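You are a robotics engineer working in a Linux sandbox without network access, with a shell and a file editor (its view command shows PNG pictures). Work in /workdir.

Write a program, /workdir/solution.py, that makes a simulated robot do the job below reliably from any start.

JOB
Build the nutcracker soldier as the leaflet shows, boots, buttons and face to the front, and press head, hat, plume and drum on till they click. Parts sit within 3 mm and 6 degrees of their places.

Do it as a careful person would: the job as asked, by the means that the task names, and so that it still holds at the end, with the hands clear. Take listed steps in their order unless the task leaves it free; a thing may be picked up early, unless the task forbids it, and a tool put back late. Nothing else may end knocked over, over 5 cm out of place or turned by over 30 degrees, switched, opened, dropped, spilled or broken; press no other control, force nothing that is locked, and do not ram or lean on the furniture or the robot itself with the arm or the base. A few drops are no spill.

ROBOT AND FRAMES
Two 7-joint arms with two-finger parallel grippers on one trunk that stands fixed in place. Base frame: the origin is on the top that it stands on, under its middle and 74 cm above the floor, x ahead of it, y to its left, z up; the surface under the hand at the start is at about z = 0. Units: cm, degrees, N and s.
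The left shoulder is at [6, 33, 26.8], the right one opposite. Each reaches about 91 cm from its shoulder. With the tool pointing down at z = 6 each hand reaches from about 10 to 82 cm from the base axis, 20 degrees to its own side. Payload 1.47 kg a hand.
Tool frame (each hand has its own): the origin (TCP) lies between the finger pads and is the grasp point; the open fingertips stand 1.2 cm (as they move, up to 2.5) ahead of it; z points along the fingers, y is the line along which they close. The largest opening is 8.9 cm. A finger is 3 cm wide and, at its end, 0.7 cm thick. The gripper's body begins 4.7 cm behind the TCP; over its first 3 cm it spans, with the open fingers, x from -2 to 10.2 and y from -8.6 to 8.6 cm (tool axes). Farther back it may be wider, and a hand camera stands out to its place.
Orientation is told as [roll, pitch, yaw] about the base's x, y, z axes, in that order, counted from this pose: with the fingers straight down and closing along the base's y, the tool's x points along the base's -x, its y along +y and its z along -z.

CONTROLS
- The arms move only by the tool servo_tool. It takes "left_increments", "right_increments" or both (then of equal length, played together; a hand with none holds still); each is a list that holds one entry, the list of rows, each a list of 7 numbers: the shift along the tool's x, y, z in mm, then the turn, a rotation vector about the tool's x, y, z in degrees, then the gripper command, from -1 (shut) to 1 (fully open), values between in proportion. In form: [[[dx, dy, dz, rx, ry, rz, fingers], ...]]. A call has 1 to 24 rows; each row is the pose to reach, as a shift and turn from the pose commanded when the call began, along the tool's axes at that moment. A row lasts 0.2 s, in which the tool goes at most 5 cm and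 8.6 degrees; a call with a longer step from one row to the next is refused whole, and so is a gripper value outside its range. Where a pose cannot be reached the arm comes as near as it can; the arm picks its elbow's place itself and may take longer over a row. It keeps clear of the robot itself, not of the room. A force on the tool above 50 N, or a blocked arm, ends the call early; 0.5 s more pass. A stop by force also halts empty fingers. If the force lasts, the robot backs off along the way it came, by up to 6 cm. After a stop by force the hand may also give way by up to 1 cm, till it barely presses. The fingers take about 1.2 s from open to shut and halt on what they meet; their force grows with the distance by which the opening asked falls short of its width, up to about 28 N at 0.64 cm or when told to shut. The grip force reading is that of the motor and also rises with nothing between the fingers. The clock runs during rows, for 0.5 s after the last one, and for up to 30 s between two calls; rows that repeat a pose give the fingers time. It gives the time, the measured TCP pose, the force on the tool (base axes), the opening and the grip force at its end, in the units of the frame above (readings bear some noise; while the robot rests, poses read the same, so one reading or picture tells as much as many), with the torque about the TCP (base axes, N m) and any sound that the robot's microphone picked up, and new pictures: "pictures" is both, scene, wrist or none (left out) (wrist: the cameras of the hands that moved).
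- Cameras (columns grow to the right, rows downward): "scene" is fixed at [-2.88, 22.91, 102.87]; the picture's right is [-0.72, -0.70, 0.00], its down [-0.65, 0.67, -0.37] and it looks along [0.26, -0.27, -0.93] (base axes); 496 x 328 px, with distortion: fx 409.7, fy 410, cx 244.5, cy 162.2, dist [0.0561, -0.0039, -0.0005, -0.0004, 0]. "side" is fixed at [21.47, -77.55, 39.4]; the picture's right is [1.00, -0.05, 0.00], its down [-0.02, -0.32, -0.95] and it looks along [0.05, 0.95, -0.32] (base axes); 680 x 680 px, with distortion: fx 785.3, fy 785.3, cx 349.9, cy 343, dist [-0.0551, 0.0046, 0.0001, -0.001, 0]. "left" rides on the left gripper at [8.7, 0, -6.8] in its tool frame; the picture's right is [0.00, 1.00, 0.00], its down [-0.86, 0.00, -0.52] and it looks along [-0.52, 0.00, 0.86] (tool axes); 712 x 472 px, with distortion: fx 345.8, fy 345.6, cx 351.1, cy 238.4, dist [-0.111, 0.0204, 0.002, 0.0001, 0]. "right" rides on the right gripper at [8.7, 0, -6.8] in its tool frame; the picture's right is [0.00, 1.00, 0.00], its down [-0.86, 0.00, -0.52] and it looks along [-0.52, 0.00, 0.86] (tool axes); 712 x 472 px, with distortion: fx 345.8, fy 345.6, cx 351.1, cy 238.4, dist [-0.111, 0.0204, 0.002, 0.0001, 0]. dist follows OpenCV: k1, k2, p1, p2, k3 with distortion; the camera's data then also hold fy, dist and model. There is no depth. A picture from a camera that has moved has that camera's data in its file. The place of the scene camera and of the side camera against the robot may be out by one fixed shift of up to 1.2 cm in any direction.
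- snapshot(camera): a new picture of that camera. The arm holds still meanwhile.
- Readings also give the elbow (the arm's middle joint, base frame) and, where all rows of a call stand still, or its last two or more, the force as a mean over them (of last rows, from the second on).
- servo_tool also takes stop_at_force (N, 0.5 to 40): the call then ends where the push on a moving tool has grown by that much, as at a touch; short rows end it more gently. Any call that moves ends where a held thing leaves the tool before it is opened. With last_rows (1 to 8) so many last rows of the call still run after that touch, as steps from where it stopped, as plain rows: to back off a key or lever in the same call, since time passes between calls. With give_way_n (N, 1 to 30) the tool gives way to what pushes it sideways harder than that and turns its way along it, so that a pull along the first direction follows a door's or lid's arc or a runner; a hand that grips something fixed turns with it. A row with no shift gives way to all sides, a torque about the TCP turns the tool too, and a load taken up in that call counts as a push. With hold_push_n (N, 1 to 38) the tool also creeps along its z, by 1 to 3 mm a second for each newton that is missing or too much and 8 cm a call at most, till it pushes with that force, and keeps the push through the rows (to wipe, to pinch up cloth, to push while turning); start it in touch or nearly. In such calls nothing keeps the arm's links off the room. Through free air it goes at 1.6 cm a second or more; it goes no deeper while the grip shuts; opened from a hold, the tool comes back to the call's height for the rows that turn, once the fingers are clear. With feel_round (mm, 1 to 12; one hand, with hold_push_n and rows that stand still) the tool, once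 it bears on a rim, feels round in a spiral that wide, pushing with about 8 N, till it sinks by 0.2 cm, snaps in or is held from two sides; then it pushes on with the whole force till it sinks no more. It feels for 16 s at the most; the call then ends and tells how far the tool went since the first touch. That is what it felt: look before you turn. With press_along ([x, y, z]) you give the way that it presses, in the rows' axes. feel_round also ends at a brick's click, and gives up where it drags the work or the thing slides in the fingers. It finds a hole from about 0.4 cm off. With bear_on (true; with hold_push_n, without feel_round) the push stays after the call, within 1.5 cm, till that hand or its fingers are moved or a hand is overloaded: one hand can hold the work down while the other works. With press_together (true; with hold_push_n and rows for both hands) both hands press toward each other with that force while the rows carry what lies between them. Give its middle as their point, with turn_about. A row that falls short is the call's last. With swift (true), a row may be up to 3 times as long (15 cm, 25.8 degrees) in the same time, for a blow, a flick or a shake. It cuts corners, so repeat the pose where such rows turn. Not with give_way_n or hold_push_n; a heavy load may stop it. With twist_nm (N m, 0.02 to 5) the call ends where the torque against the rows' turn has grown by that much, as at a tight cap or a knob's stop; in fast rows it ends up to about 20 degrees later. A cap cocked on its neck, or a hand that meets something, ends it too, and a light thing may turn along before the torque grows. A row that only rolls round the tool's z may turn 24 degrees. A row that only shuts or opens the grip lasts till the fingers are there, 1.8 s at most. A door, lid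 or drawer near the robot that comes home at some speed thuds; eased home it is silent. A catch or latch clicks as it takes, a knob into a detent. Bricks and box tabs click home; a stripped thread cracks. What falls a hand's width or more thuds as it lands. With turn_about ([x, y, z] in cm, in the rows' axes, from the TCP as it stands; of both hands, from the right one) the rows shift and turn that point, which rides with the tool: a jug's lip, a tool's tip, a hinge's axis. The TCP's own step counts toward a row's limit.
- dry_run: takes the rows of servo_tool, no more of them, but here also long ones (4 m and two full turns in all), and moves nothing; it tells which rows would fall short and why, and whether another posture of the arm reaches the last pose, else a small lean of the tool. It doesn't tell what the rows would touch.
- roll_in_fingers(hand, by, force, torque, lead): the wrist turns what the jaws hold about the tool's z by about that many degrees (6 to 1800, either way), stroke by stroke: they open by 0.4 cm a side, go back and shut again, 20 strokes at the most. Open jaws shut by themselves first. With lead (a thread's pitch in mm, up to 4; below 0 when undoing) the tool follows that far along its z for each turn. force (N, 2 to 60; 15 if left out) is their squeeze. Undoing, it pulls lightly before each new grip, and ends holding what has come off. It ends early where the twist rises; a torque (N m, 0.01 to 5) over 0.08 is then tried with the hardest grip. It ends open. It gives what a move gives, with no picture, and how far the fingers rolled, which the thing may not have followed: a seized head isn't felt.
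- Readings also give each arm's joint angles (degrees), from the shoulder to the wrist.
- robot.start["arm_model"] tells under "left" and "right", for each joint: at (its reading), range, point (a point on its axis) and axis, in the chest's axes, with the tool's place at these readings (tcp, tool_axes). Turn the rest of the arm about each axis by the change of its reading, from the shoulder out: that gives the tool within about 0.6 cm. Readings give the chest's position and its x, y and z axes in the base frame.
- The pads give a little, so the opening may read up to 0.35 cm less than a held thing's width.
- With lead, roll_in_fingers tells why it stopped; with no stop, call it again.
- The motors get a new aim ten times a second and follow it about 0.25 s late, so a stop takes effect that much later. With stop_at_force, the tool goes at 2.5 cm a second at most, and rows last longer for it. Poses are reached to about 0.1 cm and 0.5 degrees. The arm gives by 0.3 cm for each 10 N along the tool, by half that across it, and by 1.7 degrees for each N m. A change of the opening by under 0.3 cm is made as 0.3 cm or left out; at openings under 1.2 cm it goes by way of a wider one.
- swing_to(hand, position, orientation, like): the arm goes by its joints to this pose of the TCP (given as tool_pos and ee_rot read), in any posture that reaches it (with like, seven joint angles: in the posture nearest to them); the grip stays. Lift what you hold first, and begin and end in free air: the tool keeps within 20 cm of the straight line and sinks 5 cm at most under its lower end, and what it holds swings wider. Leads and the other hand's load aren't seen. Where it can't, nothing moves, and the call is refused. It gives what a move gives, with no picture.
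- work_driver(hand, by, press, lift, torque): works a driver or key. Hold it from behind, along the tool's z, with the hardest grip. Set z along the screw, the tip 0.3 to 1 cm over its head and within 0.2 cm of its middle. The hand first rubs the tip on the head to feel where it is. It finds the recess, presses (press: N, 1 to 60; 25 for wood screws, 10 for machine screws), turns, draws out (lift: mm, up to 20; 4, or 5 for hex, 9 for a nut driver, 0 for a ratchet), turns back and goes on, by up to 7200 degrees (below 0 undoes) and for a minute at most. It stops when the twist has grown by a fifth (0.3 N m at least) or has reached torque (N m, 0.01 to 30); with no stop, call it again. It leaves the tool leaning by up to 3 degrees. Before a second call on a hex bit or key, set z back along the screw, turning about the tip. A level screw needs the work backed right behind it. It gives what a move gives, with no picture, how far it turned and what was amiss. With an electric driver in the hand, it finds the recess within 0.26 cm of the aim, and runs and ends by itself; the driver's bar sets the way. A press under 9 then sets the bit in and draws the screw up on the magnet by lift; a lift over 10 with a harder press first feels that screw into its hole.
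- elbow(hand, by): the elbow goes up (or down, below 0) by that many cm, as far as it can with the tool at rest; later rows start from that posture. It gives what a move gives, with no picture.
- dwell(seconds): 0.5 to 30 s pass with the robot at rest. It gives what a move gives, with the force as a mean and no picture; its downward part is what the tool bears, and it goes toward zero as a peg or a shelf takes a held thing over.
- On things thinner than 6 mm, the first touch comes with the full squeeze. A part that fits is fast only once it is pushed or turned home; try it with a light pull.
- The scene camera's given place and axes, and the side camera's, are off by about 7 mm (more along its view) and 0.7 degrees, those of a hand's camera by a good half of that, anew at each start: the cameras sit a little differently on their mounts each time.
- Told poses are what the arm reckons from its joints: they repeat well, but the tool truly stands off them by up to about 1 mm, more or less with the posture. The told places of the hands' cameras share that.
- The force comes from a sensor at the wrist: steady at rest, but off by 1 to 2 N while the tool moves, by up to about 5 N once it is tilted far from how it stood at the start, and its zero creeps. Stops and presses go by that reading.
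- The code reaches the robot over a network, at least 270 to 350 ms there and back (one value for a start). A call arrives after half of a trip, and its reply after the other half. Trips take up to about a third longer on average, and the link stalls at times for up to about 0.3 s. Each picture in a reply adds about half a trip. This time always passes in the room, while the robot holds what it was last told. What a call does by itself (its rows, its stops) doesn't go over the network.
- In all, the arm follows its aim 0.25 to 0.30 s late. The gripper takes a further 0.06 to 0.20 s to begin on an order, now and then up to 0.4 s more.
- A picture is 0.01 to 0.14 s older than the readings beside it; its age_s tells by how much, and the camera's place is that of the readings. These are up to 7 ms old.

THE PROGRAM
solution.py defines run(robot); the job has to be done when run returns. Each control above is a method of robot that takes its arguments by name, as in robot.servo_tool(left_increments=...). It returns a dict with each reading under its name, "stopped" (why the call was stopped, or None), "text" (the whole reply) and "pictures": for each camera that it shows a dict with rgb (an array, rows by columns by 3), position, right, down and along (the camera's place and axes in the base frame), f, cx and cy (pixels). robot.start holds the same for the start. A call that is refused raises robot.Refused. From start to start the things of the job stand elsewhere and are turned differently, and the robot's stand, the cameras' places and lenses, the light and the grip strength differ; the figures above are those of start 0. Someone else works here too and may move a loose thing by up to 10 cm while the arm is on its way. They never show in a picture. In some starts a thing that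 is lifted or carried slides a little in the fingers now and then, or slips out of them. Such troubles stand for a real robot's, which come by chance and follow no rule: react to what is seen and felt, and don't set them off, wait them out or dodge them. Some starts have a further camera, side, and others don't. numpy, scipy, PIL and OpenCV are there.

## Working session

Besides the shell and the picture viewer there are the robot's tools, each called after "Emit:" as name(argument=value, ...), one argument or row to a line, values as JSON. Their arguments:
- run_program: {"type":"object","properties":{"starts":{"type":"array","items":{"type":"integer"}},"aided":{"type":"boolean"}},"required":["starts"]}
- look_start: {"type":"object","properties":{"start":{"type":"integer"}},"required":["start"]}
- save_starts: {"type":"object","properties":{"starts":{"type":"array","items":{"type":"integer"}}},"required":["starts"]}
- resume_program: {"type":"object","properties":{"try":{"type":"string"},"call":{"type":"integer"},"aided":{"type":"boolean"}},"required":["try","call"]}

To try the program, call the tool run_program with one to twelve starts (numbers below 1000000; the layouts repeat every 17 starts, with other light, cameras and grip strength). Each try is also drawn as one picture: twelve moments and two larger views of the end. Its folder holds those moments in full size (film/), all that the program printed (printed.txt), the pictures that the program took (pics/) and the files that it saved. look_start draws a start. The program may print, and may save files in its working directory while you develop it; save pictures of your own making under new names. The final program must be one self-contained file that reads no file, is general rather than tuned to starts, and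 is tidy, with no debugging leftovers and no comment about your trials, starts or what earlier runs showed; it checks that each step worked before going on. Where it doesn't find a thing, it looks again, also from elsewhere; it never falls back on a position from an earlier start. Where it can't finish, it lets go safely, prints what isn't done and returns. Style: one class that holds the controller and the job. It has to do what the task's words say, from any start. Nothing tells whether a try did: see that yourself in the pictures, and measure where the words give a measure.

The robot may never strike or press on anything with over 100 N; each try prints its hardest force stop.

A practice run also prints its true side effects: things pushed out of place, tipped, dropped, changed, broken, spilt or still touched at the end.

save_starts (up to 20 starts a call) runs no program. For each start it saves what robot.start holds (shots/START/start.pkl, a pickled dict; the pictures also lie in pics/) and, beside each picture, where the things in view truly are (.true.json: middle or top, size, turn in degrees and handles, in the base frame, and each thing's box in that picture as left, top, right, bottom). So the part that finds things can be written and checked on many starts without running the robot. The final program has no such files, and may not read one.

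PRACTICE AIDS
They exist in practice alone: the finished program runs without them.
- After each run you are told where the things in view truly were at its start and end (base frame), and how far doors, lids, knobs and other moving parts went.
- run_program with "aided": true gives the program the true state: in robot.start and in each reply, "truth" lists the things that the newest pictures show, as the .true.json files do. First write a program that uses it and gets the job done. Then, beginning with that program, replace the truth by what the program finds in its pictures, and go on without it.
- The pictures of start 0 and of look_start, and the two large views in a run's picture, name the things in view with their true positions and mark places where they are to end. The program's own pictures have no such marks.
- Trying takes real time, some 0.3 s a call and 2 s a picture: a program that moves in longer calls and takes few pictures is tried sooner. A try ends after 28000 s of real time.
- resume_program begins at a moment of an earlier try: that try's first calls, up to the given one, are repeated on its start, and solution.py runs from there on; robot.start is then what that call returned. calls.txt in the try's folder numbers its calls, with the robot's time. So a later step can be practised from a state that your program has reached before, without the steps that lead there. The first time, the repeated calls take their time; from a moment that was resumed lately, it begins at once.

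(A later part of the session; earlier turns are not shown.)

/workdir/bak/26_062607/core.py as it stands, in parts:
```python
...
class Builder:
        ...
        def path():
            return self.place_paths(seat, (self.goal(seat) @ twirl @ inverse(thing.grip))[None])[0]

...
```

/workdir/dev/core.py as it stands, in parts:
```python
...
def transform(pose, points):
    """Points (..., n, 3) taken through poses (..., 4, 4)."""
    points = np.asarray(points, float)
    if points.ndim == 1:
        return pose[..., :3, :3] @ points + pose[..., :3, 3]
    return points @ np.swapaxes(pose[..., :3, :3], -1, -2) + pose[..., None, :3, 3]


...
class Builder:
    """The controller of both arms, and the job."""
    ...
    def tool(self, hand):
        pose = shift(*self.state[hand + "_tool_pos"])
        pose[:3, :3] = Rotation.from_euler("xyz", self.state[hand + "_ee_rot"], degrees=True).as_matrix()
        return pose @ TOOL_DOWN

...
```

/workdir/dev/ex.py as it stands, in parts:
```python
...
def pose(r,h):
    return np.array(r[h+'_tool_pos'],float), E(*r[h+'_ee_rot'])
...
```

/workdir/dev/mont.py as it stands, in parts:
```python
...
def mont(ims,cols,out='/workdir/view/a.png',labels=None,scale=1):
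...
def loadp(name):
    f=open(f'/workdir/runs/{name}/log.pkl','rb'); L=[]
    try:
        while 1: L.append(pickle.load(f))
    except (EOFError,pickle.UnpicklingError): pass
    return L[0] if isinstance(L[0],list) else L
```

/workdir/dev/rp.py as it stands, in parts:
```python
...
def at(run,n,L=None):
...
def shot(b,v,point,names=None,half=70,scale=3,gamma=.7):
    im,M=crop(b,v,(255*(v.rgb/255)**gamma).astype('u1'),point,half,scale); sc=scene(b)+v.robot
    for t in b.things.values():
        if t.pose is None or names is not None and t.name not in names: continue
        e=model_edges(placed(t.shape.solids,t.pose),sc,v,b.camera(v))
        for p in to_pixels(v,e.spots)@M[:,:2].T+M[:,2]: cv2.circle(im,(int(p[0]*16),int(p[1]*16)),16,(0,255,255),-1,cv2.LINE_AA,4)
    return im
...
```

```bash
cd /workdir/dev; export OMP_NUM_THREADS=1 OPENBLAS_NUM_THREADS=1; cat tt.py; cat rp.py; python tt.py 019_start8 coat 160 260 | cut -c1-200; awk '$1>=182 && $1<=212' /workdir/runs/019_start8/notes.txt | cut -c1-180
```

```text
from rp import *
run=sys.argv[1]; L=loadp(run); names=sys.argv[2].replace('_',' ').split(','); a,z=int(sys.argv[3]),int(sys.argv[4])
for _,r in L[1:]:
    if a<=r['n']<=z and r.get('pictures') and 'truth' in r:
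        o=str(r['n'])
        for k in names:
            if r['belief'][k][0] is None: continue
            t=Record(name=k,pose=r['belief'][k][0],shape=SHAPES[k.split()[-1]]); q=compare(t,r['truth'])
            if q: o+=' | %s%s d%s y%.0f (t%.0f)'%(k[-5:],'*' if r['belief'][k][1] else '',np.round(q[0],2),q[1],q[3]['tilt'])
        print(o)
"""replay helpers: builder with beliefs as logged after call n"""
from dev import *
from tv import compare,overlay,scene,kind_of,centre,OFF
from mont import mont,loadp
def at(run,n,L=None):
    L=L or loadp(run); b=Builder(Record(start=pickle.load(open(f'/workdir/runs/{run}/start.pkl','rb'))))
    r=[r for t,r in L[1:] if r['n']==n][0]; last=[r for t,r in L[1:] if r['n']<=n and 'left_tool_pos' in r][-1]
    b.state={**last,'pictures':r.get('pictures',{})}; b.mount=dict(r['mount'])
    cps=sorted(int(f.split('cp')[-1][:-4]) for f in glob.glob(f'/workdir/runs/{run}/cp*.pkl')); cp=[c for c in cps if c<n]
    if cp:
        for k,t in pickle.load(open(f'/workdir/runs/{run}/cp{cp[-1]}.pkl','rb'))[0].items():
            if t['seat'] is not None: b.things[k].seat=ALLSEATS[t['seat']]
    for k,(p,h) in r['belief'].items():
        t=b.things[k]; t.pose=p; t.hand=h
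        if h: t.grip=inverse(b.tool(h))@p
    V=[b.view_from(h,p) for h,p in b.state['pictures'].items()]
    return b,(V[0] if V else None),r
def crop(b,v,im,point,half=70,scale=3):
    s=transform(inverse(b.camera(v)),point); c=to_pixels(v,s[:2]/s[2]); M=np.array([[scale,0,scale*(half-c[0])],[0,scale,scale*(half-c[1])]])
    return cv2.warpAffine(im,M,(2*half*scale,)*2,flags=cv2.INTER_CUBIC),M
def shot(b,v,point,names=None,half=70,scale=3,gamma=.7):
    im,M=crop(b,v,(255*(v.rgb/255)**gamma).astype('u1'),point,half,scale); sc=scene(b)+v.robot
    for t in b.things.values():
        if t.pose is None or names is not None and t.name not in names: continue
        e=model_edges(placed(t.shape.solids,t.pose),sc,v,b.camera(v))
        for p in to_pixels(v,e.spots)@M[:,:2].T+M[:,2]: cv2.circle(im,(int(p[0]*16),int(p[1]*16)),16,(0,255,255),-1,cv2.LINE_AA,4)
    return im
if __name__=='__main__':
    run,name=sys.argv[1],sys.argv[2].replace('_',' '); L=loadp(run); ims=[]; lab=[]
    half=int(os.environ.get('H',75))
    for n in sys.argv[3:]:
        b,v,r=at(run,int(n),L); t=b.things[name]; c=transform(t.pose,(0,0,float(os.environ.get('Z',t.shape.height/2))))
        ims.append(shot(b,v,c,None if not os.environ.get('RAW') else [],half,max(1,round(230/half)))); q=compare(t,r['truth']) if 'truth' in r else None
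        lab.append(n+(' d%s y%.0f t%.0f'%(np.round(q[0],2),q[1],q[2]) if q else ''))
    mont(ims,min(4,len(ims)),labels=lab)
161 | coat d[ 0.05 -0.03 -0.05] y-0 (t0)
162 | coat d[ 0.04 -0.03 -0.05] y-1 (t0)
165 | coat* d[-0.    0.06 -0.02] y-1 (t0)
167 | coat d[14.86  6.89  1.25] y-109 (t90)
168 | coat d[14.86  6.89  1.25] y-109 (t90)
169 | coat d[14.86  6.89  1.25] y-109 (t90)
173 | coat d[ 1.3   0.48 -0.03] y-1 (t90)
177 | coat d[ 1.3   0.48 -0.03] y-1 (t90)
178 | coat d[1.34 0.52 0.01] y1 (t90)
182 | coat d[1.34 0.52 0.01] y1 (t90)
184 | coat d[1.35 0.53 0.  ] y3 (t90)
185 | coat d[ 1.35  0.52 -0.  ] y3 (t90)
188 | coat* d[ 1.38  0.47 -0.03] y3 (t90)
190 | coat* d[ 0.   -0.03  1.43] y-10 (t177)
191 | coat* d[0.06 0.01 1.45] y-10 (t177)
193 | coat* d[ 0.06 -0.01  1.49] y-9 (t177)
194 | coat* d[0.03 0.02 1.47] y-9 (t177)
196 | coat* d[ 0.04 -0.02  1.47] y-9 (t177)
197 | coat* d[ 0.04 -0.04  1.52] y-10 (t177)
199 | coat* d[-0.03  0.06  1.52] y-10 (t177)
200 | coat* d[ 0.07 -0.    1.47] y-10 (t177)
201 | coat* d[0.02 0.05 1.46] y-10 (t177)
203 | coat* d[-0.04 -0.06  1.46] y-9 (t177)
204 | coat* d[ 0.07 -0.02  1.53] y-10 (t177)
206 | coat* d[ 0.   -0.04  1.48] y-10 (t177)
207 | coat* d[ 0.07 -0.08  1.45] y-9 (t177)
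209 | coat* d[0.06 0.03 1.46] y-10 (t177)
211 | coat* d[0.23 0.23 1.4 ] y-10 (t164)
212 | coat* d[-0.01  0.35  1.39] y-10 (t164)
213 | coat* d[0.01 0.02 1.48] y-10 (t177)
214 | coat* d[ 0.01 -0.02  1.52] y-10 (t177)
216 | coat* d[ 0.02 -0.07  1.55] y-10 (t177)
217 | coat* d[0.02 0.03 1.54] y-9 (t177)
219 | coat* d[0.01 0.03 1.47] y-10 (t177)
220 | coat* d[0.03 0.01 1.46] y-10 (t177)
222 | coat* d[0.06 0.04 1.5 ] y-9 (t177)
223 | coat* d[0.05 0.02 1.45] y-10 (t177)
225 | coat* d[ 0.06 -0.02  1.48] y-9 (t177)
226 | coat* d[-0.02 -0.04  1.45] y-10 (t177)
228 | coat* d[ 0.08 -0.07  1.51] y-9 (t177)
229 | coat* d[0.04 0.   1.54] y-10 (t177)
231 | coat* d[0.04 0.   1.49] y-10 (t177)
233 | coat* d[0.2  0.25 1.42] y-9 (t164)
234 | coat* d[-0.01  0.38  1.43] y-10 (t165)
235 | coat* d[0.05 0.01 1.52] y-9 (t177)
236 | coat* d[-0.01  0.02  1.42] y-9 (t178)
237 | coat* d[ 0.03 -0.01  1.44] y-9 (t178)
243 | coat d[-0.05  0.18 -0.05] y96 (t180)
245 | coat d[-0.05  0.18 -0.05] y96 (t180)
246 | coat d[-0.05  0.18 -0.05] y96 (t180)
249 | coat d[-0.05  0.18 -0.05] y96 (t180)
250 | coat d[-0.05  0.18 -0.05] y96 (t180)
251 | coat d[-0.05  0.18 -0.05] y96 (t180)
252 | coat d[-0.05  0.18 -0.05] y96 (t180)
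255 | coat d[-0.05  0.18 -0.05] y96 (t180)
256 | coat d[-0.05  0.18 -0.05] y96 (t180)
257 | coat d[-0.05  0.18 -0.05] y96 (t180)
258 | coat d[-0.05  0.18 -0.05] y96 (t180)
182 626 coat plan left plinth 3.4 [  0.73   0.47   4.52 149.45  43.9  -61.9 ]
184 635 coat inspect 0.01 0.5 []
188 644 coat grip [0.02 0.03 0.06 0.15 0.51 0.  ]
188 644 coat firm 0.65 156 [-0.    0.    0.    0.01  0.08  0.18]
190 653 coat firm 0.61 137 [-0.02  0.01  0.    0.18  0.2  -0.05]
190 653 coat line True [-0.07 -0.02  4.09  0.31  0.   -0.28] [-0.02  0.01  0.    0.18  0.2  -0.05]
191 656 coat firm 0.62 142 [-0.01 -0.    0.    0.09  0.16 -0.08]
191 656 coat line True [-0.02  0.04  1.71  0.25  0.01 -0.25] [-0.01 -0.    0.    0.09  0.16 -0.08]
192 658 coat STOP touch
192 658 coat in [-1.07 -0.   -1.11  0.33  0.03  0.02] 1.54
193 660 coat firm 0.58 118 [-0.01  0.01  0.    0.15  0.16  0.01]
193 660 coat line True [ 0.01  0.01  1.75 -0.07 -0.34  0.31] [-0.01  0.01  0.    0.15  0.16  0.01]
194 662 coat firm 0.59 128 [-0.01  0.01  0.    0.1   0.09  0.05]
194 662 coat line True [ 0.08 -0.04  1.73 -0.22  0.25  0.39] [-0.01  0.01  0.    0.1   0.09  0.05]
195 664 coat STOP touch
195 664 coat in [-1.08  0.05 -1.13 -0.31 -0.43 -0.24] 1.57
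196 666 coat firm 0.63 146 [-0.01 -0.    0.    0.06  0.11 -0.02]
196 666 coat line True [ 0.01  0.01  1.72  0.03 -0.47 -0.44] [-0.01 -0.    0.    0.06  0.11 -0.02]
197 668 coat firm 0.64 153 [-0.01 -0.    0.    0.05  0.13  0.14]
197 668 coat line True [ 0.21 -0.01  1.68  0.32 -0.01  0.23] [-0.01 -0.    0.    0.05  0.13  0.14]
198 670 coat STOP touch
198 670 coat in [-1.14  0.04 -1.13  0.03  0.18 -0.35] 1.60
199 671 coat firm 0.62 142 [-0.02 -0.    0.    0.04  0.08 -0.19]
199 671 coat line True [ 0.24  0.03  1.67 -0.41 -0.14 -0.53] [-0.02 -0.    0.    0.04  0.08 -0.19]
200 673 coat firm 0.59 129 [-0.02  0.    0.    0.09  0.1  -0.09]
200 673 coat line True [-0.35  0.    1.62 -0.11  0.28 -0.08] [-0.02  0.    0.    0.09  0.1  -0.09]
201 675 coat firm 0.60 132 [-0.02 -0.    0.    0.08  0.12  0.11]
201 675 coat line True [-0.18  0.02  1.71 -0.13  0.31  0.11] [-0.02 -0.    0.    0.08  0.12  0.11]
202 678 coat STOP touch
202 678 coat in [-1.05  0.05 -1.14  0.06 -0.33 -0.12] 1.55
203 679 coat firm 0.61 136 [-0.01 -0.01  0.    0.    0.05 -0.16]
203 679 coat line True [-0.25 -0.02  1.71 -0.03 -0.46 -0.12] [-0.01 -0.01  0.    0.    0.05 -0.16]
204 681 coat firm 0.60 132 [-0.01 -0.01  0.   -0.01  0.11 -0.17]
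204 681 coat line True [ 0.06  0.23  1.68 -0.11 -0.32 -0.15] [-0.01 -0.01  0.   -0.01  0.11 -0.17]
205 683 coat STOP touch
205 683 coat in [-1.08  0.02 -1.12 -0.09  0.21  0.3 ] 1.55
206 684 coat firm 0.64 148 [-0.01 -0.01  0.    0.02  0.09 -0.41]
206 684 coat line True [ 0.01  0.24  1.74  0.17  0.06 -0.34] [-0.01 -0.01  0.    0.02  0.09 -0.41]
207 686 coat firm 0.61 136 [-0.01 -0.    0.    0.02  0.12 -0.1 ]
207 686 coat line True [-0.   -0.21  1.71  0.21  0.01  0.44] [-0.01 -0.    0.    0.02  0.12 -0.1 ]
208 689 coat STOP touch
208 689 coat in [-1.07 -0.01 -1.12 -0.08  0.01 -0.45] 1.55
209 690 coat put failed
212 701 coat audit one leg 0.69 [ 0.    0.01 -0.08] t 0.2 s -2.8 0.47
212 701 coat audit other leg 0.70 [ 0.01  0.01 -0.03] t 0.3 s 0.8 0.15
```

```bash
cd /workdir/runs; grep -vE " (firm|line|in|home|base|press|STOP|slide) " 019_start7/notes.txt | cut -c1-170 | head -60; cd ../dev;  export OMP_NUM_THREADS=1 OPENBLAS_NUM_THREADS=1; python tt.py 019_start7 other_leg 60 170 | cut -c1-200
```

```text
30 122 survey mount [-0.17  0.19  0.01 -0.37 -0.59 -0.19] [ 0.24  0.14 -0.41 -0.23  0.01 -0.01]
34 152 one leg plan right plinth 0.4 [  -0.42   -0.42    5.27   68.88 -166.3    -0.  ]
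36 161 one leg inspect 0.01 0.3 []
40 169 one leg grip [-0.04  0.01  0.04  0.04 -0.02 -0.58]
46 191 one leg stirred 0.05
54 212 one leg audit one leg 0.91 [-0.01 -0.02  0.03] t 0.1 s 0.0 0.11
58 226 other leg plan left rack 10.5 [  1.66  -0.46   7.   -12.18 -89.4  -12.18]
61 238 other leg inspect 0.01 0.3 []
65 247 other leg grip [-0.01  0.02 -0.07  0.04 -0.04 47.95]
71 268 other leg stirred 1.36
75 279 other leg stirred 1.33
79 290 other leg stirred 1.44
83 301 other leg stirred 1.49
87 312 other leg stirred 1.34
91 323 other leg stirred 1.44
92 324 other leg put failed
97 338 other leg audit one leg 0.81 [-0.01 -0.02  0.07] t 0.4 s -1.6 0.28
100 347 other leg SLID 1.00 92 [-0.01 -0.01 -0.71  0.38  0.31  0.22]
105 359 other leg recover ['other leg']
114 389 other leg still lost []
119 408 other leg plan right plinth 1.2 [  0.7    0.19   7.33 -21.55 163.69   2.84]
124 423 other leg inspect 0.03 2.3 []
128 432 other leg grip [-0.11  0.    0.03  0.    0.11  2.12]
129 435 other leg DROPPED other leg
129 435 other leg HEARD thud
129 435 other leg put failed
129 435 other leg recover ['other leg']
147 501 other leg still lost ['other leg']
152 521 other leg plan None
152 521 other leg recover ['other leg']
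172 592 other leg still lost ['other leg']
177 612 other leg plan None
177 612 other leg recover ['other leg']
197 682 other leg still lost ['other leg']
202 703 other leg plan None
202 703 other leg recover ['other leg']
222 773 other leg still lost ['other leg']
227 793 other leg plan None
227 793 other leg recover ['other leg']
247 864 other leg still lost ['other leg']
252 884 other leg plan None
252 884 other leg recover ['other leg']
272 954 other leg still lost ['other leg']
277 975 other leg plan None
277 975 other leg recover ['other leg']
297 1045 other leg still lost ['other leg']
302 1066 other leg plan None
302 1066 other leg recover ['other leg']
322 1136 other leg still lost ['other leg']
327 1156 other leg plan None
327 1156 other leg recover ['other leg']
347 1226 other leg still lost ['other leg']
352 1246 other leg plan None
352 1246 other leg recover ['other leg']
372 1316 other leg still lost ['other leg']
377 1336 other leg plan None
377 1336 other leg recover ['other leg']
387 1368 other leg REFUSED swing_to it found no way there; nothing moved {'position': array([24., 14., 36.]), 'orientation': array([-0.,  0., -0.]), 'like': array([  46.5
399 1410 other leg still lost ['other leg']
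404 1430 other leg plan None
61 | r leg d[-0.01  0.24 -0.29] y0 (t90)
62 | r leg d[-0.01  0.24 -0.29] y0 (t90)
65 | r leg* d[ 0.02  0.21 -0.33] y1 (t90)
68 | r leg* d[-0.   -0.04  0.01] y0 (t0)
69 | r leg* d[-0.08  0.01  0.02] y-0 (t0)
72 | r leg* d[ 0.01 -0.03 -0.05] y-0 (t0)
73 | r leg* d[ 0.03 -0.04 -0.  ] y-0 (t0)
76 | r leg* d[-0.01 -0.04 -0.06] y-0 (t0)
77 | r leg* d[-0.03 -0.04 -0.07] y0 (t0)
80 | r leg* d[-0.06 -0.02 -0.03] y-0 (t0)
81 | r leg* d[ 0.03 -0.04 -0.03] y-0 (t0)
84 | r leg* d[-0.05 -0.03 -0.01] y-1 (t0)
85 | r leg* d[-0.04 -0.06 -0.  ] y-1 (t0)
88 | r leg* d[-0.05 -0.05 -0.06] y-0 (t1)
89 | r leg* d[-0.02 -0.03 -0.07] y-0 (t0)
92 | r leg* d[-0.03 -0.   -0.06] y-0 (t0)
96 | r leg* d[-0.58 -0.05 -0.35] y1 (t121)
97 | r leg* d[-0.31 -0.43 -0.4 ] y1 (t121)
100 | r leg* d[-0.06 -0.07  0.73] y-0 (t0)
101 | r leg* d[-0.04  0.02  0.02] y1 (t0)
109 | r leg d[-0.04  0.06  0.  ] y1 (t0)
113 | r leg d[-0.04  0.06  0.  ] y1 (t0)
114 | r leg d[-0.04  0.06  0.  ] y1 (t0)
118 | r leg d[ 0.04  0.01 -0.  ] y-1 (t0)
119 | r leg d[ 0.04  0.01 -0.  ] y-1 (t0)
124 | r leg d[-0.03  0.01  0.01] y-0 (t0)
125 | r leg d[-0. -0.  0.] y-2 (t0)
128 | r leg* d[ 0.02 -0.07  0.01] y-1 (t0)
130 | r leg d[  3.24 -10.76   1.3 ] y163 (t100)
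133 | r leg d[  3.24 -10.76   1.3 ] y163 (t100)
134 | r leg d[  3.24 -10.76   1.3 ] y163 (t100)
138 | r leg d[  3.24 -10.76   1.3 ] y163 (t100)
139 | r leg d[  3.24 -10.76   1.3 ] y163 (t100)
140 | r leg d[  3.24 -10.76   1.3 ] y163 (t100)
141 | r leg d[  3.24 -10.76   1.3 ] y163 (t100)
144 | r leg d[  3.24 -10.76   1.3 ] y163 (t100)
145 | r leg d[  3.24 -10.76   1.3 ] y163 (t100)
146 | r leg d[  3.24 -10.76   1.3 ] y163 (t100)
147 | r leg d[  3.24 -10.76   1.3 ] y163 (t100)
149 | r leg d[  3.24 -10.76   1.3 ] y163 (t100)
152 | r leg d[  3.24 -10.76   1.3 ] y163 (t100)
155 | r leg d[  3.24 -10.76   1.3 ] y163 (t100)
158 | r leg d[  3.24 -10.76   1.3 ] y163 (t100)
159 | r leg d[  3.24 -10.76   1.3 ] y163 (t100)
163 | r leg d[  3.24 -10.76   1.3 ] y163 (t100)
164 | r leg d[  3.24 -10.76   1.3 ] y163 (t100)
165 | r leg d[  3.24 -10.76   1.3 ] y163 (t100)
166 | r leg d[  3.24 -10.76   1.3 ] y163 (t100)
169 | r leg d[  3.24 -10.76   1.3 ] y163 (t100)
170 | r leg d[  3.24 -10.76   1.3 ] y163 (t100)
```

```bash
cd /workdir/runs; grep -E "leg" 019_start0/notes.txt | grep -vE " (firm|line|in|home|base|press|STOP|slide) " | cut -c1-170 | head -60; echo; grep -vE " (firm|line|in|home|base|press|STOP|slide) " 019_start10/notes.txt | cut -c1-150 | grep -E -A4 "DROPPED|failed" | head -60
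```

```text
30 143 other leg plan right plinth 0.4 [  -0.58   -0.16    5.27   23.49 -178.46   -0.  ]
32 153 other leg inspect 0.01 0.7 []
36 162 other leg grip [ 0.01  0.01 -0.03  0.03  0.08  2.55]
40 176 other leg stirred -0.01
45 188 other leg audit other leg 0.86 [ 0.01  0.01 -0.02] t 0.4 s -1.8 0.30
49 205 one leg plan right None 10.9 [  0.49   2.09   2.17  53.35  42.39 -92.4 ]
51 240 one leg inspect 0.04 0.5 []
55 249 one leg grip [-0.05  0.06 -0.09  0.09  0.98 -0.41]
63 271 one leg recover ['one leg']
69 294 one leg still lost []
74 308 one leg plan left rack 8.2 [  0.02   1.83   6.43  79.75 -80.47  61.2 ]
77 321 one leg inspect 0.02 0.3 []
81 329 one leg grip [ 0.    0.03  0.01  0.14 -0.01  0.1 ]
88 350 one leg recover ['one leg']
110 424 one leg still lost []
112 431 one leg plan right plinth 0.8 [  0.27   0.     8.1    0.   150.     0.  ]
114 438 one leg inspect 0.01 0.1 []
118 446 one leg grip [ 0.02 -0.03  0.02 -0.3  -0.25  0.24]
122 457 one leg hidden 0.38
128 474 one leg audit one leg 0.81 [-0.01 -0.03 -0.02] t 0.6 s 9.6 1.61
130 482 one leg inspect 0.04 1.1 []
139 503 one leg audit one leg 0.85 [-0.01 -0.05  0.02] t 0.2 s -9.8 1.63
141 512 one leg inspect 0.01 0.1 []
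150 534 one leg audit one leg 0.84 [-0.   -0.05  0.01] t 0.5 s 9.5 1.59
152 542 one leg inspect 0.03 0.2 []
161 564 one leg audit one leg 0.86 [-0.02 -0.04  0.02] t 0.3 s -9.8 1.63
417 1297 next audit one leg 0.74 [-0.03 -0.03 -0.01] t 0.6 s -6.3 1.06
417 1297 next audit other leg 0.80 [ 0.02  0.02 -0.02] t 0.7 s -2.3 0.39
424 1322 next audit one leg 0.76 [ 0.   -0.06  0.26] t 1.2 s -4.8 0.90
424 1322 next audit other leg 0.72 [ 0.01 -0.01  0.03] t 0.2 s -1.4 0.24

69 284 other leg DROPPED other leg
69 284 other leg recover ['other leg']
76 309 other leg still lost []
84 339 other leg plan left None 10.3 [ -0.5    1.76   3.67  48.01  63.69 -62.57]
90 385 other leg inspect 0.03 0.4 []
--
228 775 other arm DROPPED other arm
228 775 other arm put failed
228 775 other arm recover ['other arm']
237 800 other arm still lost []
242 814 other arm plan right coat 1.8 [   1.01    0.27    5.37   23.49 -178.46   -0.  ]
244 819 other arm inspect 0.01 0.2 []
--
291 950 head put failed
295 963 head audit coat 0.79 [-0.03  0.04 -0.04] t 0.2 s 0.4 0.22
295 963 head audit one arm 0.78 [ 0.    0.   -0.05] t 0.7 s 0.0 0.15
295 963 head audit other arm 0.95 [ 0.23 -0.   -0.02] t 2.2 s 0.0 0.77
295 963 head audit one leg 0.87 [ 0.04  0.02 -0.04] t 0.2 s -2.6 0.44
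--
296 969 head put failed
300 982 head audit coat 0.57 [-0.02  0.02 -0.03] t 0.1 s 0.5 0.14
300 982 head audit one arm 0.49 [-0.02 -0.   -0.02] t 0.3 s 0.0 0.09
300 982 head audit other arm 0.62 [ 0.18 -0.   -0.02] t 1.6 s 0.1 0.59
300 982 head audit one leg 0.86 [ 0.02  0.01 -0.02] t 0.1 s 0.5 0.10
```

```bash
cd /workdir/dev;  export OMP_NUM_THREADS=1 OPENBLAS_NUM_THREADS=1; python - <<'E'
from rp import *
L=loadp('019_start0'); b=Builder.__new__(Builder)
for _,r in L[1:]:
    if 119<=r['n']<=162 and 'left_tool_pos' in r:
        b.state=r; T=[q for q in r.get('truth') or [] if 'leg' in q['name']] if r.get('pictures') else []
        p=r['belief']['one leg'][0]; hs=[h for h in HANDS if np.linalg.norm(b.tool(h)[:3,3]-p[:3,3])<12]
        o=''
        for h in hs: t=b.tool(h); o+=' %s yaw %.1f pos %s op %.2f F %s M %s'%(h,np.degrees(np.arctan2(t[1,1],t[0,1])),t[:3,3].round(1),r[h+'_opening'],r[h+'_wrist_force'],r[h+'_moment'][2])
        print(r['n'],[(q['centre'][1],q['yaw']) for q in T],'bel %.1f'%np.degrees(np.arctan2(p[1,0],p[0,0])),r['belief']['one leg'][1],o)
E
```

```text
119 [] bel -164.2 right  right yaw -74.6 pos [22.2 12.3 38.1] op 2.08 F [-0.4, 0.1, -0.2] M 0.04
120 [] bel -98.6 right  right yaw -9.0 pos [28.3 -2.1 38.1] op 2.08 F [-0.1, 0.1, 0.0] M 0.03
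121 [(-1.9, -100.0), (1.9, -100.0)] bel -98.7 right  right yaw -9.1 pos [28.2 -2.2 12.6] op 2.08 F [-0.1, 0.0, 0.1] M 0.03
122 [(-0.6, -100.0), (1.9, -100.0)] bel -99.0 right  right yaw -9.1 pos [28.5 -0.9 10.3] op 2.08 F [-0.1, 0.0, 0.1] M 0.03
123 [] bel -98.5 right  right yaw -8.6 pos [28.4 -0.9  9.4] op 2.08 F [0.0, 0.1, 0.0] M 0.03
124 [] bel -98.5 right  right yaw -8.6 pos [28.5 -0.9  8.6] op 2.08 F [0.0, -0.3, 2.8] M 0.02
125 [] bel -98.7 None  right yaw -8.6 pos [28.5 -0.9  8.5] op 3.24 F [0.2, -0.1, 0.4] M 0.01
126 [] bel -98.7 None 
127 [(-0.6, -99.0), (1.9, -100.0)] bel -98.7 None 
128 [(-0.6, -99.0), (1.9, -100.0)] bel -98.7 None 
129 [] bel -88.9 None 
130 [(-0.6, -99.0), (1.9, -100.0)] bel -88.9 None 
131 [(-0.6, -99.0), (1.9, -100.0)] bel -90.0 None  right yaw 0.3 pos [28.5 -1.6  9.9] op 3.24 F [-0.1, -0.4, 0.4] M 0.03
132 [] bel -90.0 None  right yaw -0.2 pos [28.5 -1.5  6.9] op 3.24 F [-0.1, -0.2, 0.5] M 0.03
133 [] bel -90.0 None  right yaw -0.2 pos [28.5 -1.5  7. ] op 2.08 F [0.3, -0.3, 0.6] M 0.02
134 [] bel -98.5 right  right yaw -8.7 pos [28.4 -1.6  7. ] op 2.08 F [0.0, -0.4, 0.5] M 0.02
135 [] bel -98.5 right  right yaw -8.7 pos [28.4 -1.6  7. ] op 2.08 F [-0.5, -1.3, 2.9] M 0.03
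136 [] bel -98.5 None  right yaw -8.7 pos [28.4 -1.6  6.8] op 3.16 F [-0.1, -0.3, 0.3] M 0.02
137 [] bel -98.5 None 
138 [(-0.5, -108.0), (1.9, -100.0)] bel -98.5 None 
139 [(-0.5, -108.0), (1.9, -100.0)] bel -98.5 None 
140 [] bel -108.3 None 
141 [(-0.5, -108.0), (1.9, -100.0)] bel -108.3 None 
142 [(-0.5, -108.0), (1.9, -100.0)] bel -108.4 None  right yaw -18.3 pos [28.2 -1.5  9.9] op 3.16 F [-0.1, -0.3, 0.3] M 0.02
143 [] bel -108.4 None  right yaw -18.3 pos [28.2 -1.5  6.9] op 3.16 F [0.0, -0.2, 0.2] M 0.02
144 [] bel -108.4 None  right yaw -18.3 pos [28.2 -1.5  7. ] op 2.08 F [0.3, -0.2, 0.6] M 0.01
145 [] bel -98.5 right  right yaw -8.4 pos [28.4 -1.6  7.1] op 2.08 F [0.4, -0.4, 0.2] M 0.02
146 [] bel -98.5 right  right yaw -8.4 pos [28.4 -1.6  6.9] op 2.08 F [-0.1, -0.9, 2.6] M 0.03
147 [] bel -98.5 None  right yaw -8.4 pos [28.4 -1.6  6.8] op 3.16 F [-0.1, -0.1, 0.1] M 0.02
148 [] bel -98.5 None 
149 [(-0.6, -98.0), (1.9, -100.0)] bel -98.5 None 
150 [(-0.6, -98.0), (1.9, -100.0)] bel -98.5 None 
151 [] bel -89.0 None 
152 [(-0.6, -98.0), (1.9, -100.0)] bel -89.0 None 
153 [(-0.6, -98.0), (1.9, -100.0)] bel -89.1 None  right yaw 1.0 pos [28.6 -1.5  9.9] op 3.16 F [0.0, -0.1, 0.2] M 0.03
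154 [] bel -89.1 None  right yaw 1.0 pos [28.6 -1.5  7. ] op 3.16 F [0.0, -0.2, 0.0] M 0.02
155 [] bel -89.1 None  right yaw 1.0 pos [28.6 -1.5  7. ] op 2.08 F [-0.2, -0.2, 0.2] M 0.02
156 [] bel -98.5 right  right yaw -8.4 pos [28.4 -1.5  7. ] op 2.08 F [-0.1, -0.2, 0.0] M 0.02
157 [] bel -98.5 right  right yaw -8.4 pos [28.5 -1.5  7. ] op 2.08 F [-0.1, -0.2, 0.2] M 0.02
158 [] bel -98.5 None  right yaw -8.4 pos [28.5 -1.5  7. ] op 3.16 F [0.0, -0.1, 0.3] M 0.02
159 [] bel -98.5 None 
160 [(-0.5, -108.0), (1.9, -100.0)] bel -98.5 None 
161 [(-0.5, -108.0), (1.9, -100.0)] bel -98.5 None 
162 [(-0.5, -108.0), (1.9, -100.0)] bel -108.3 None 
```

```bash
cd /workdir/dev;  export OMP_NUM_THREADS=1 OPENBLAS_NUM_THREADS=1; awk '$1>=65 && $1<=105' /workdir/runs/019_start7/notes.txt | cut -c1-150 | grep -v firm | head -30; python - <<'E'
from rp import *
L=loadp('019_start7'); ims=[];lab=[]
for n in (68,69,130,133,134,140):
    b,v,r=at('019_start7',n,L)
    T=[q for q in r['truth'] if 'rack' in q['name']]; print(n,T and (T[0]['centre'],T[0]['yaw']),b.things['rack'].pose[:3,3],np.degrees(np.arctan2(*b.things['rack'].pose[1::-1,0])))
    c=np.array([26.9,28.0,3.5]) if n>100 else transform(b.things['other leg'].pose,(0,0,0))
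    ims.append(shot(b,v,c,['rack','other leg'],110,2)); lab.append(str(n))
mont(ims,3,labels=lab)
E
```

```text
65 247 other leg grip [-0.01  0.02 -0.07  0.04 -0.04 47.95]
68 257 other leg line True [-0.03 -0.02  4.1   0.07 -0.01  0.05] [ 0.   -0.02 -0.01 -0.03  0.01  0.02]
69 260 other leg line True [-0.02  0.1   1.72  0.12 -0.03 -0.12] [ 0.01 -0.01 -0.01  0.01 -0.01 -0.11]
70 262 other leg STOP touch
70 262 other leg in [ 1.06 -0.03 -0.01 -0.12  0.09 -0.08] 1.07
71 268 other leg stirred 1.36
72 269 other leg line True [ 0.   -0.11  1.75  0.11  0.01 -0.63] [ 0.   -0.01 -0.01 -0.    0.03 -0.54]
73 271 other leg line True [ 0.03 -0.04  1.7   0.1   0.03 -0.06] [-0.   -0.01 -0.01 -0.    0.04 -0.46]
74 273 other leg STOP touch
74 273 other leg in [ 1.09 -0.01 -0.03 -0.06  0.1  -0.02] 1.10
75 279 other leg stirred 1.33
76 280 other leg line True [-0.05  0.12  1.74  0.1   0.04  0.29] [-0.   -0.01 -0.01 -0.01  0.05 -0.27]
77 282 other leg line True [-0.18  0.25  1.73  0.1   0.03  0.35] [ 0.   -0.01 -0.01 -0.01  0.04 -0.16]
78 284 other leg STOP touch
78 284 other leg in [ 1.26  0.05  0.07 -0.15  0.1  -0.01] 1.27
79 290 other leg stirred 1.44
80 291 other leg line True [-0.2   0.11  1.76  0.1   0.03  0.02] [ 0.   -0.01 -0.01 -0.01  0.03 -0.02]
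81 293 other leg line True [ 0.14 -0.15  1.77  0.11  0.06 -0.63] [-0.   -0.01 -0.01  0.    0.06 -0.64]
82 295 other leg STOP touch
82 295 other leg in [ 1.25  0.05  0.01 -0.13  0.12 -0.  ] 1.26
83 301 other leg stirred 1.49
84 302 other leg line True [ 0.1  -0.16  1.68  0.09  0.07  0.58] [-0.   -0.01 -0.01 -0.02  0.07 -0.5 ]
85 304 other leg line True [-0.11 -0.23  1.79  0.08  0.06  0.59] [-0.   -0.01 -0.01 -0.02  0.06 -0.49]
86 306 other leg STOP touch
86 306 other leg in [ 1.09  0.01  0.06 -0.01  0.39 -0.07] 1.10
87 312 other leg stirred 1.34
88 313 other leg line True [-0.17 -0.08  1.74  0.37  0.11  0.62] [ 0.   -0.01 -0.01 -0.02  0.03 -0.1 ]
89 315 other leg line True [ 0.19  0.09  1.73  0.01 -0.12 -0.46] [-0.   -0.01 -0.01 -0.01  0.06 -0.6 ]
90 317 other leg STOP touch
90 317 other leg in [ 1.16 -0.06 -0.04 -0.26  0.11  0.01] 1.17
68 ([32.7, -1.9, 1.6], -59.0) [34.64 26.43  0.  ] -81.08381629882592
69 ([32.7, -1.9, 1.6], -59.0) [34.57 26.43  0.  ] -81.07982029412958
130 ([32.7, -1.9, 1.6], -59.0) [34.46 26.49  0.  ] -81.24656576459172
133 ([32.7, -1.9, 1.6], -59.0) [34.46 26.49  0.  ] -81.24656576459172
134 ([32.7, -1.9, 1.6], -59.0) [34.46 26.49  0.  ] -81.24656576459172
140 ([32.7, -1.9, 1.6], -59.0) [34.46 26.49  0.  ] -81.24656576459172
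```

View /workdir/view/a.png

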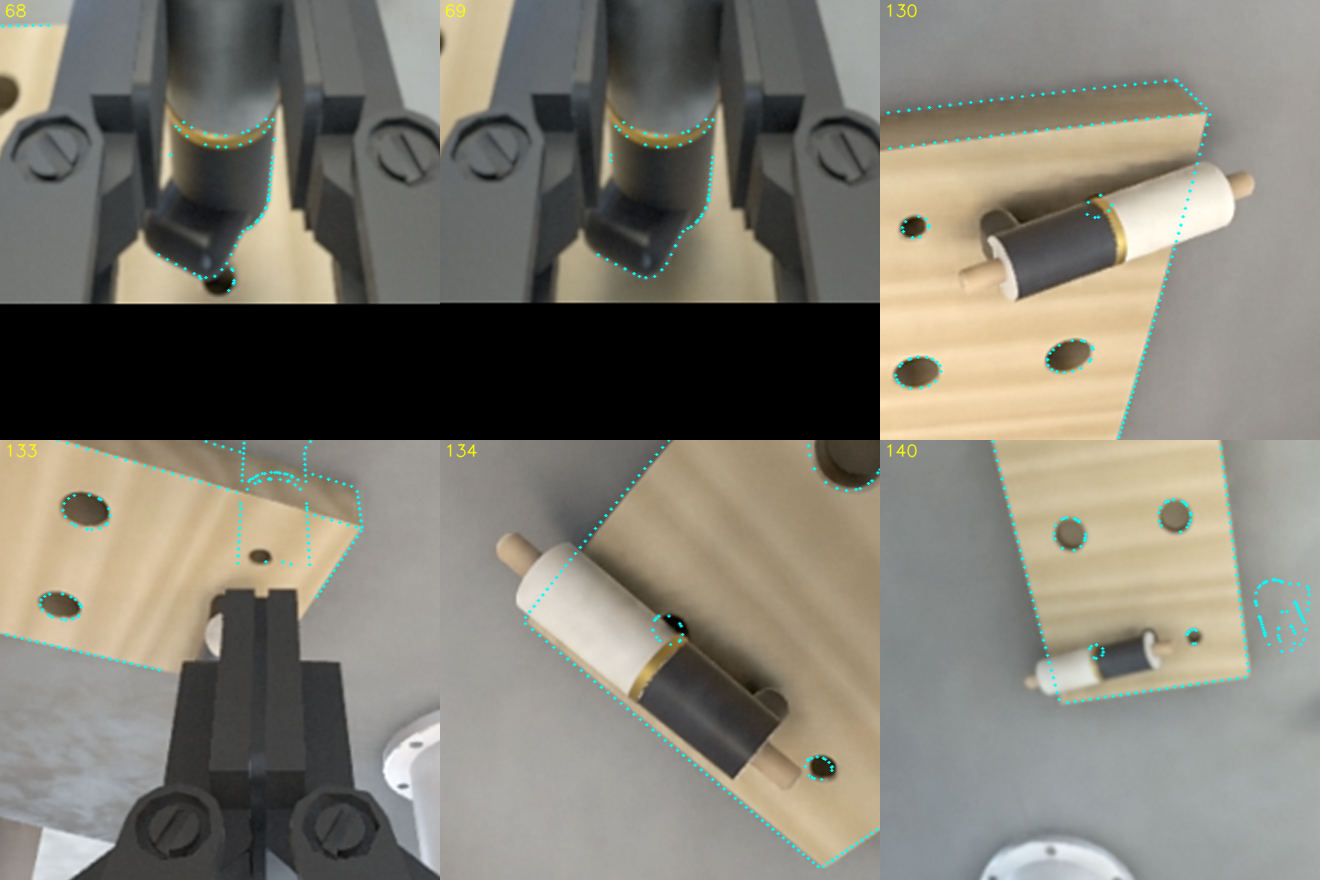

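```bash
cd /workdir/dev;  export OMP_NUM_THREADS=1 OPENBLAS_NUM_THREADS=1; python - <<'E'
from rp import *
L=loadp('019_start7')
for _,r in L[1:]:
    if 68<=r['n']<=79 or 100<=r['n']<=104: print(r['n'],r.get('left_wrist_force'),r.get('left_moment'),r.get('left_tool_pos'),r['args'][1].get('hold_push_n'),(r.get('stopped') or '')[:60])
L=loadp('019_start0'); ims=[];lab=[]
for n in (127,128):
    b,v,r=at('019_start0',n,L); t=b.things['one leg']; c=transform(t.pose,(0,0,2.5))
    ims.append(shot(b,v,c,[],55,4)); lab.append(str(n))
    ims.append(shot(b,v,c,['one leg'],55,4)); lab.append(str(n))
    t.pose=at('019_start0',129,L)[0].things['one leg'].pose
    ims.append(shot(b,v,c,['one leg'],55,4)); lab.append(str(n)+' wrong')
mont(ims,3,labels=lab)
E
```

```text
68 [-2.8, 0.3, 3.9] [0.61, 0.05, 0.43] [27.06, 29.99, 12.31] None 
69 [-2.9, 0.1, 4.0] [0.62, 0.05, 0.44] [26.98, 29.92, 9.93] None 
70 [-2.8, 0.1, 3.8] [0.59, 0.04, 0.44] [27.01, 30.02, 9.28] None stopped in row 7 (left hand): the force on the tool changed 
71 [-2.8, 0.0, 3.8] [0.58, 0.05, 0.43] [27.01, 29.97, 9.57] 3 
72 [-2.8, 0.0, 3.7] [0.58, 0.05, 0.44] [26.97, 30.08, 9.96] None 
73 [-2.6, 0.0, 3.8] [0.59, 0.05, 0.41] [26.88, 30.07, 9.91] None 
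74 [-2.7, 0.3, 3.8] [0.58, 0.05, 0.41] [26.9, 30.04, 9.31] None stopped in row 7 (left hand): the force on the tool changed 
75 [-2.8, 0.2, 3.6] [0.55, 0.05, 0.43] [26.92, 30.12, 9.54] 3 
76 [-2.8, 0.0, 3.6] [0.55, 0.05, 0.44] [26.84, 29.97, 9.95] None 
77 [-2.7, 0.2, 3.5] [0.53, 0.05, 0.42] [26.92, 29.77, 9.94] None 
78 [-2.7, 0.5, 4.7] [0.58, 0.05, 0.43] [26.93, 29.79, 9.48] None stopped in row 6 (left hand): the force on the tool changed 
79 [-2.8, 0.0, 3.6] [0.55, 0.04, 0.44] [26.94, 29.78, 9.65] 3 
100 [-2.9, 0.1, 3.8] [0.59, 0.05, 0.44] [26.89, 30.05, 12.24] None 
101 [-2.7, 0.3, 3.8] [0.58, 0.04, 0.43] [26.94, 29.98, 10.65] None 
102 [-2.8, 0.0, 3.8] [0.59, 0.03, 0.45] [26.95, 30.03, 9.79] None 
103 [-2.5, 0.3, 4.6] [0.57, 0.01, 0.42] [26.94, 30.01, 8.92] None stopped in row 8 (left hand): the force on the tool changed 
104 [-2.6, 0.3, 3.9] [0.58, 0.04, 0.42] [26.93, 30.01, 8.92] None 
```

View /workdir/view/a.png

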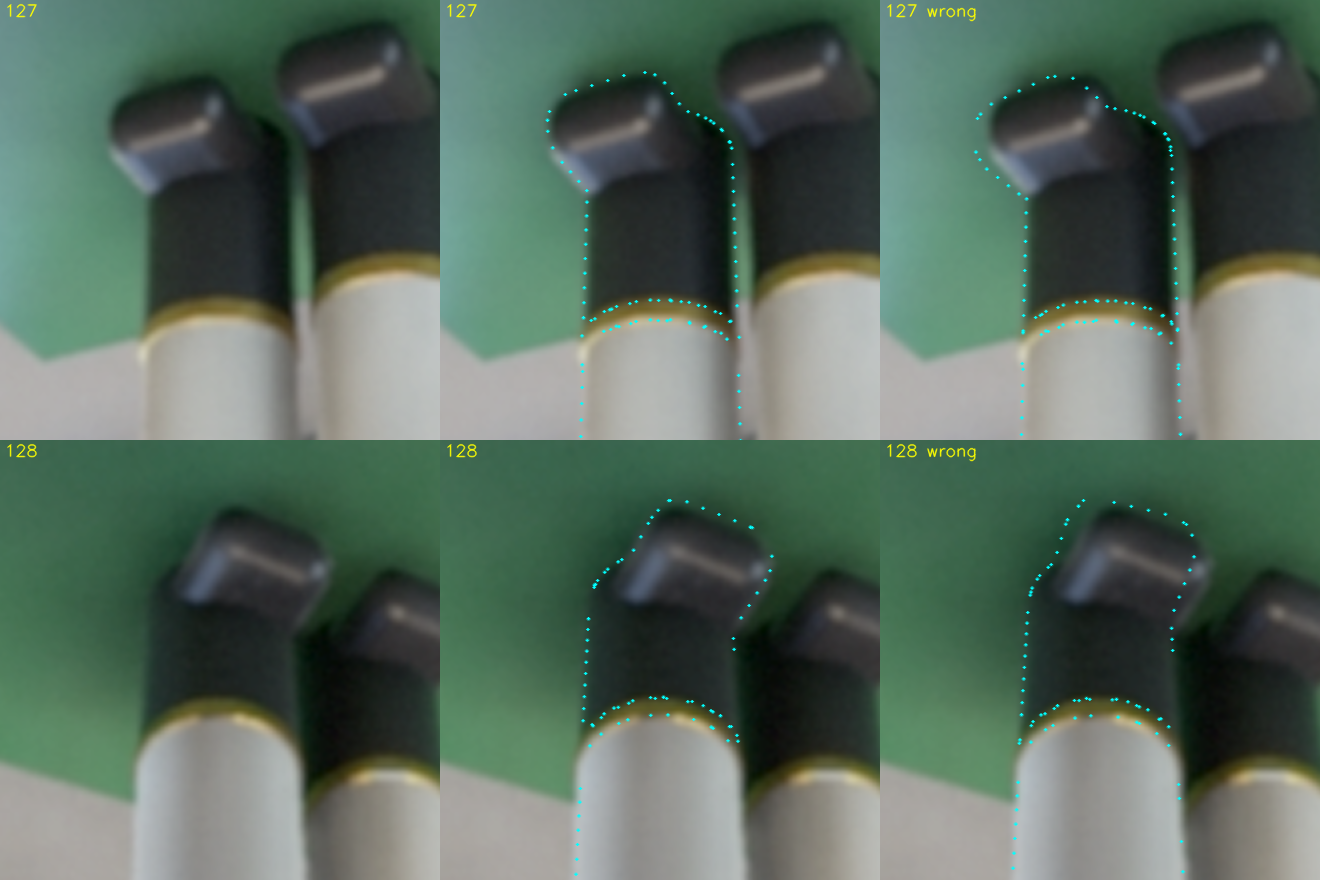

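```bash
cd /workdir/dev;  export OMP_NUM_THREADS=1 OPENBLAS_NUM_THREADS=1; python - <<'E'
from rp import *
run='019_start8'
L=loadp(run); ims=[];lab=[]
for n in (167,168,169,173,177,178,182,188):
    b,v,r=at(run,n,L); t=b.things['coat']
    if n<173: t.pose=at(run,173,L)[0].things['coat'].pose
    c=transform(t.pose,(0,0,3.5))
    ims.append(shot(b,v,c,['coat'],80,2)); lab.append(str(n))
mont(ims,4,labels=lab)
E
```

```text
(no output)
```

View /workdir/view/a.png

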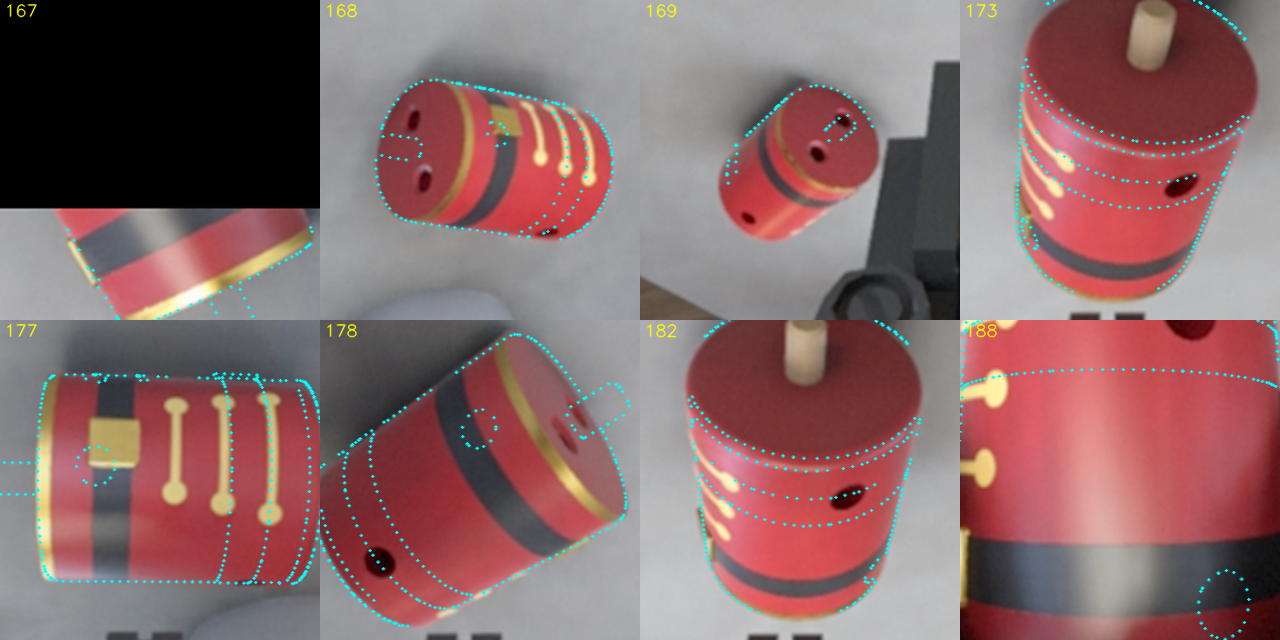

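```bash
cd /workdir/dev;  export OMP_NUM_THREADS=1 OPENBLAS_NUM_THREADS=1; cat > q18.py <<'E'
from rp import *
for run in sorted(glob.glob('/workdir/runs/0*')):
    if not os.path.exists(run+'/notes.txt'): continue
    N=open(run+'/notes.txt').read().split('\n'); ev=[l for l in N if 'DROPPED' in l or 'SLID' in l]
    if not ev: continue
    run=os.path.basename(run)
    try: L=[r for t,r in loadp(run)[1:] if 'left_tool_pos' in r]
    except Exception as e: continue
    for l in ev:
        n=int(l.split()[0]); i=max(k for k,r in enumerate(L) if r['n']<=n)-('DROPPED' in l)
        held=[(k,h) for k,(p,h) in L[i]['belief'].items() if h]
        if not held: continue
        k,h=held[0]; j=i
        while j>0 and L[j-1]['belief'][k][1]: j-=1
        e=i+('DROPPED' in l); P=np.array([r[h+'_tool_pos'] for r in L[j-1:e+1]]); 
        grips=sum(1 for a,b in zip(L[:j],L[1:j+1]) if any(v[1] for v in b['belief'].values()) and not any(v[1] for v in a['belief'].values()))
        print(run,'DROP' if 'DROPPED' in l else 'slid',k,'grip#',grips,'t %.0f'%L[e]['clock'],'since grip %.1f s'%(L[e]['clock']-L[j-1]['clock']),'path %.0f'%np.linalg.norm(np.diff(P,axis=0),axis=1).sum(),'z %.0f'%P[-1,2],L[e]['args'][0])
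E
python q18.py
```

```text
014_start14 slid one leg grip# 2 t 366 since grip 12.3 s path 121 z 7 servo_tool
014_start14 slid coat grip# 5 t 582 since grip 11.0 s path 85 z 18 servo_tool
014_start14 slid drum grip# 12 t 1109 since grip 104.3 s path 179 z 9 servo_tool
014_start14 slid drum grip# 12 t 1116 since grip 111.5 s path 183 z 7 servo_tool
014_start16 slid coat grip# 4 t 489 since grip 7.8 s path 24 z 18 servo_tool
014_start16 DROP other arm grip# 6 t 609 since grip 7.7 s path 46 z 23 servo_tool
014_start16 slid other arm grip# 8 t 760 since grip 10.6 s path 24 z 10 servo_tool
014_start16 slid other arm grip# 8 t 762 since grip 12.8 s path 27 z 8 servo_tool
014_start16 slid other arm grip# 9 t 869 since grip 2.0 s path 4 z 10 servo_tool
014_start4 slid head grip# 6 t 617 since grip 12.3 s path 70 z 21 servo_tool
014_start6 slid one leg grip# 1 t 269 since grip 27.8 s path 83 z 7 servo_tool
014_start6 DROP drum grip# 13 t 1160 since grip 3.8 s path 12 z 8 servo_tool
014_start9 slid other arm grip# 6 t 539 since grip 8.0 s path 20 z 15 servo_tool
019_start10 DROP other arm grip# 7 t 775 since grip 6.0 s path 18 z 15 servo_tool
019_start5 slid plume grip# 9 t 694 since grip 10.0 s path 49 z 30 servo_tool
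019_start7 slid other leg grip# 2 t 347 since grip 102.2 s path 250 z 12 servo_tool
019_start7 DROP other leg grip# 3 t 435 since grip 5.7 s path 22 z 26 servo_tool
019_start8 slid one leg grip# 1 t 180 since grip 12.4 s path 76 z 10 servo_tool
019_start8 DROP coat grip# 7 t 574 since grip 7.2 s path 28 z 24 servo_tool
```

```bash
cd /workdir/runs; awk '($1>=55 && $1<=76)|| ($1>=283 && $1<=310)' 019_start10/notes.txt | cut -c1-140 | grep -v audit; echo; grep -B6 -E "put failed" 019_start11/notes.txt | cut -c1-140
```

```text
59 228 other leg plan left None 10.5 [ -0.48   1.76   3.67  48.47  63.47 -63.17]
65 275 other leg inspect 0.03 0.3 []
69 284 other leg DROPPED other leg
69 284 other leg STOP stopped in row 5 (left hand): the held thing left the tool; the comman
69 284 other leg recover ['other leg']
76 309 other leg still lost []
283 930 head inspect 0.01 0.8 []
287 940 head grip [ 0.07  0.07  0.04  0.45 -0.27 -0.  ]
287 940 head firm 0.88 140 [ 0.    0.   -0.    0.02 -0.02 -0.43]
290 948 head firm 0.85 140 [ 0.05  0.05  0.01  0.01  0.03 -0.09]
290 948 head base [0.42 0.46]
290 948 head line True [-0.   -0.02  4.11 -0.   -0.02  0.18] [ 0.05  0.05  0.01  0.01  0.03 -0.09]
291 950 head firm 0.85 134 [ 0.05  0.05  0.01  0.02  0.06 -0.23]
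291 950 head base [0.34 0.45]
291 950 head line False [ 0.07  0.02  1.74 -0.04  0.09 -0.05] [ 0.05  0.05  0.01  0.02  0.06 -0.23]
291 950 head put failed
296 969 head firm 0.20 -34 [-0.03  0.03 -0.02  0.08  0.05 -0.  ]
296 969 head base [0.38 0.44]
296 969 head line False [-0.18 -0.04  4.06  0.09  0.04  0.26] [-0.03  0.03 -0.02  0.08  0.05 -0.  ]
296 969 head put failed
303 993 head STOP touch
305 997 head recover ['head']

78 287 one leg home -0.02
82 296 one leg audit one leg 0.98 [ 0.01 -0.02  0.03] t 0.1 s -0.2 0.10
90 323 other leg plan right None 10.4 [  2.14   0.16   6.37   2.29 -59.97   3.97]
93 362 other leg inspect 0.16 3.1 []
97 370 other leg grip [ 0.04 -0.   -0.02 -0.14 -0.02 51.97]
97 370 other leg firm 0.96 89 [ 0.    0.   -0.    0.03 -0.02  0.01]
97 370 other leg put failed
102 384 other leg audit one leg 0.83 [ 0.01  0.   -0.04] t 0.1 s -1.1 0.18
102 384 other leg put failed
```

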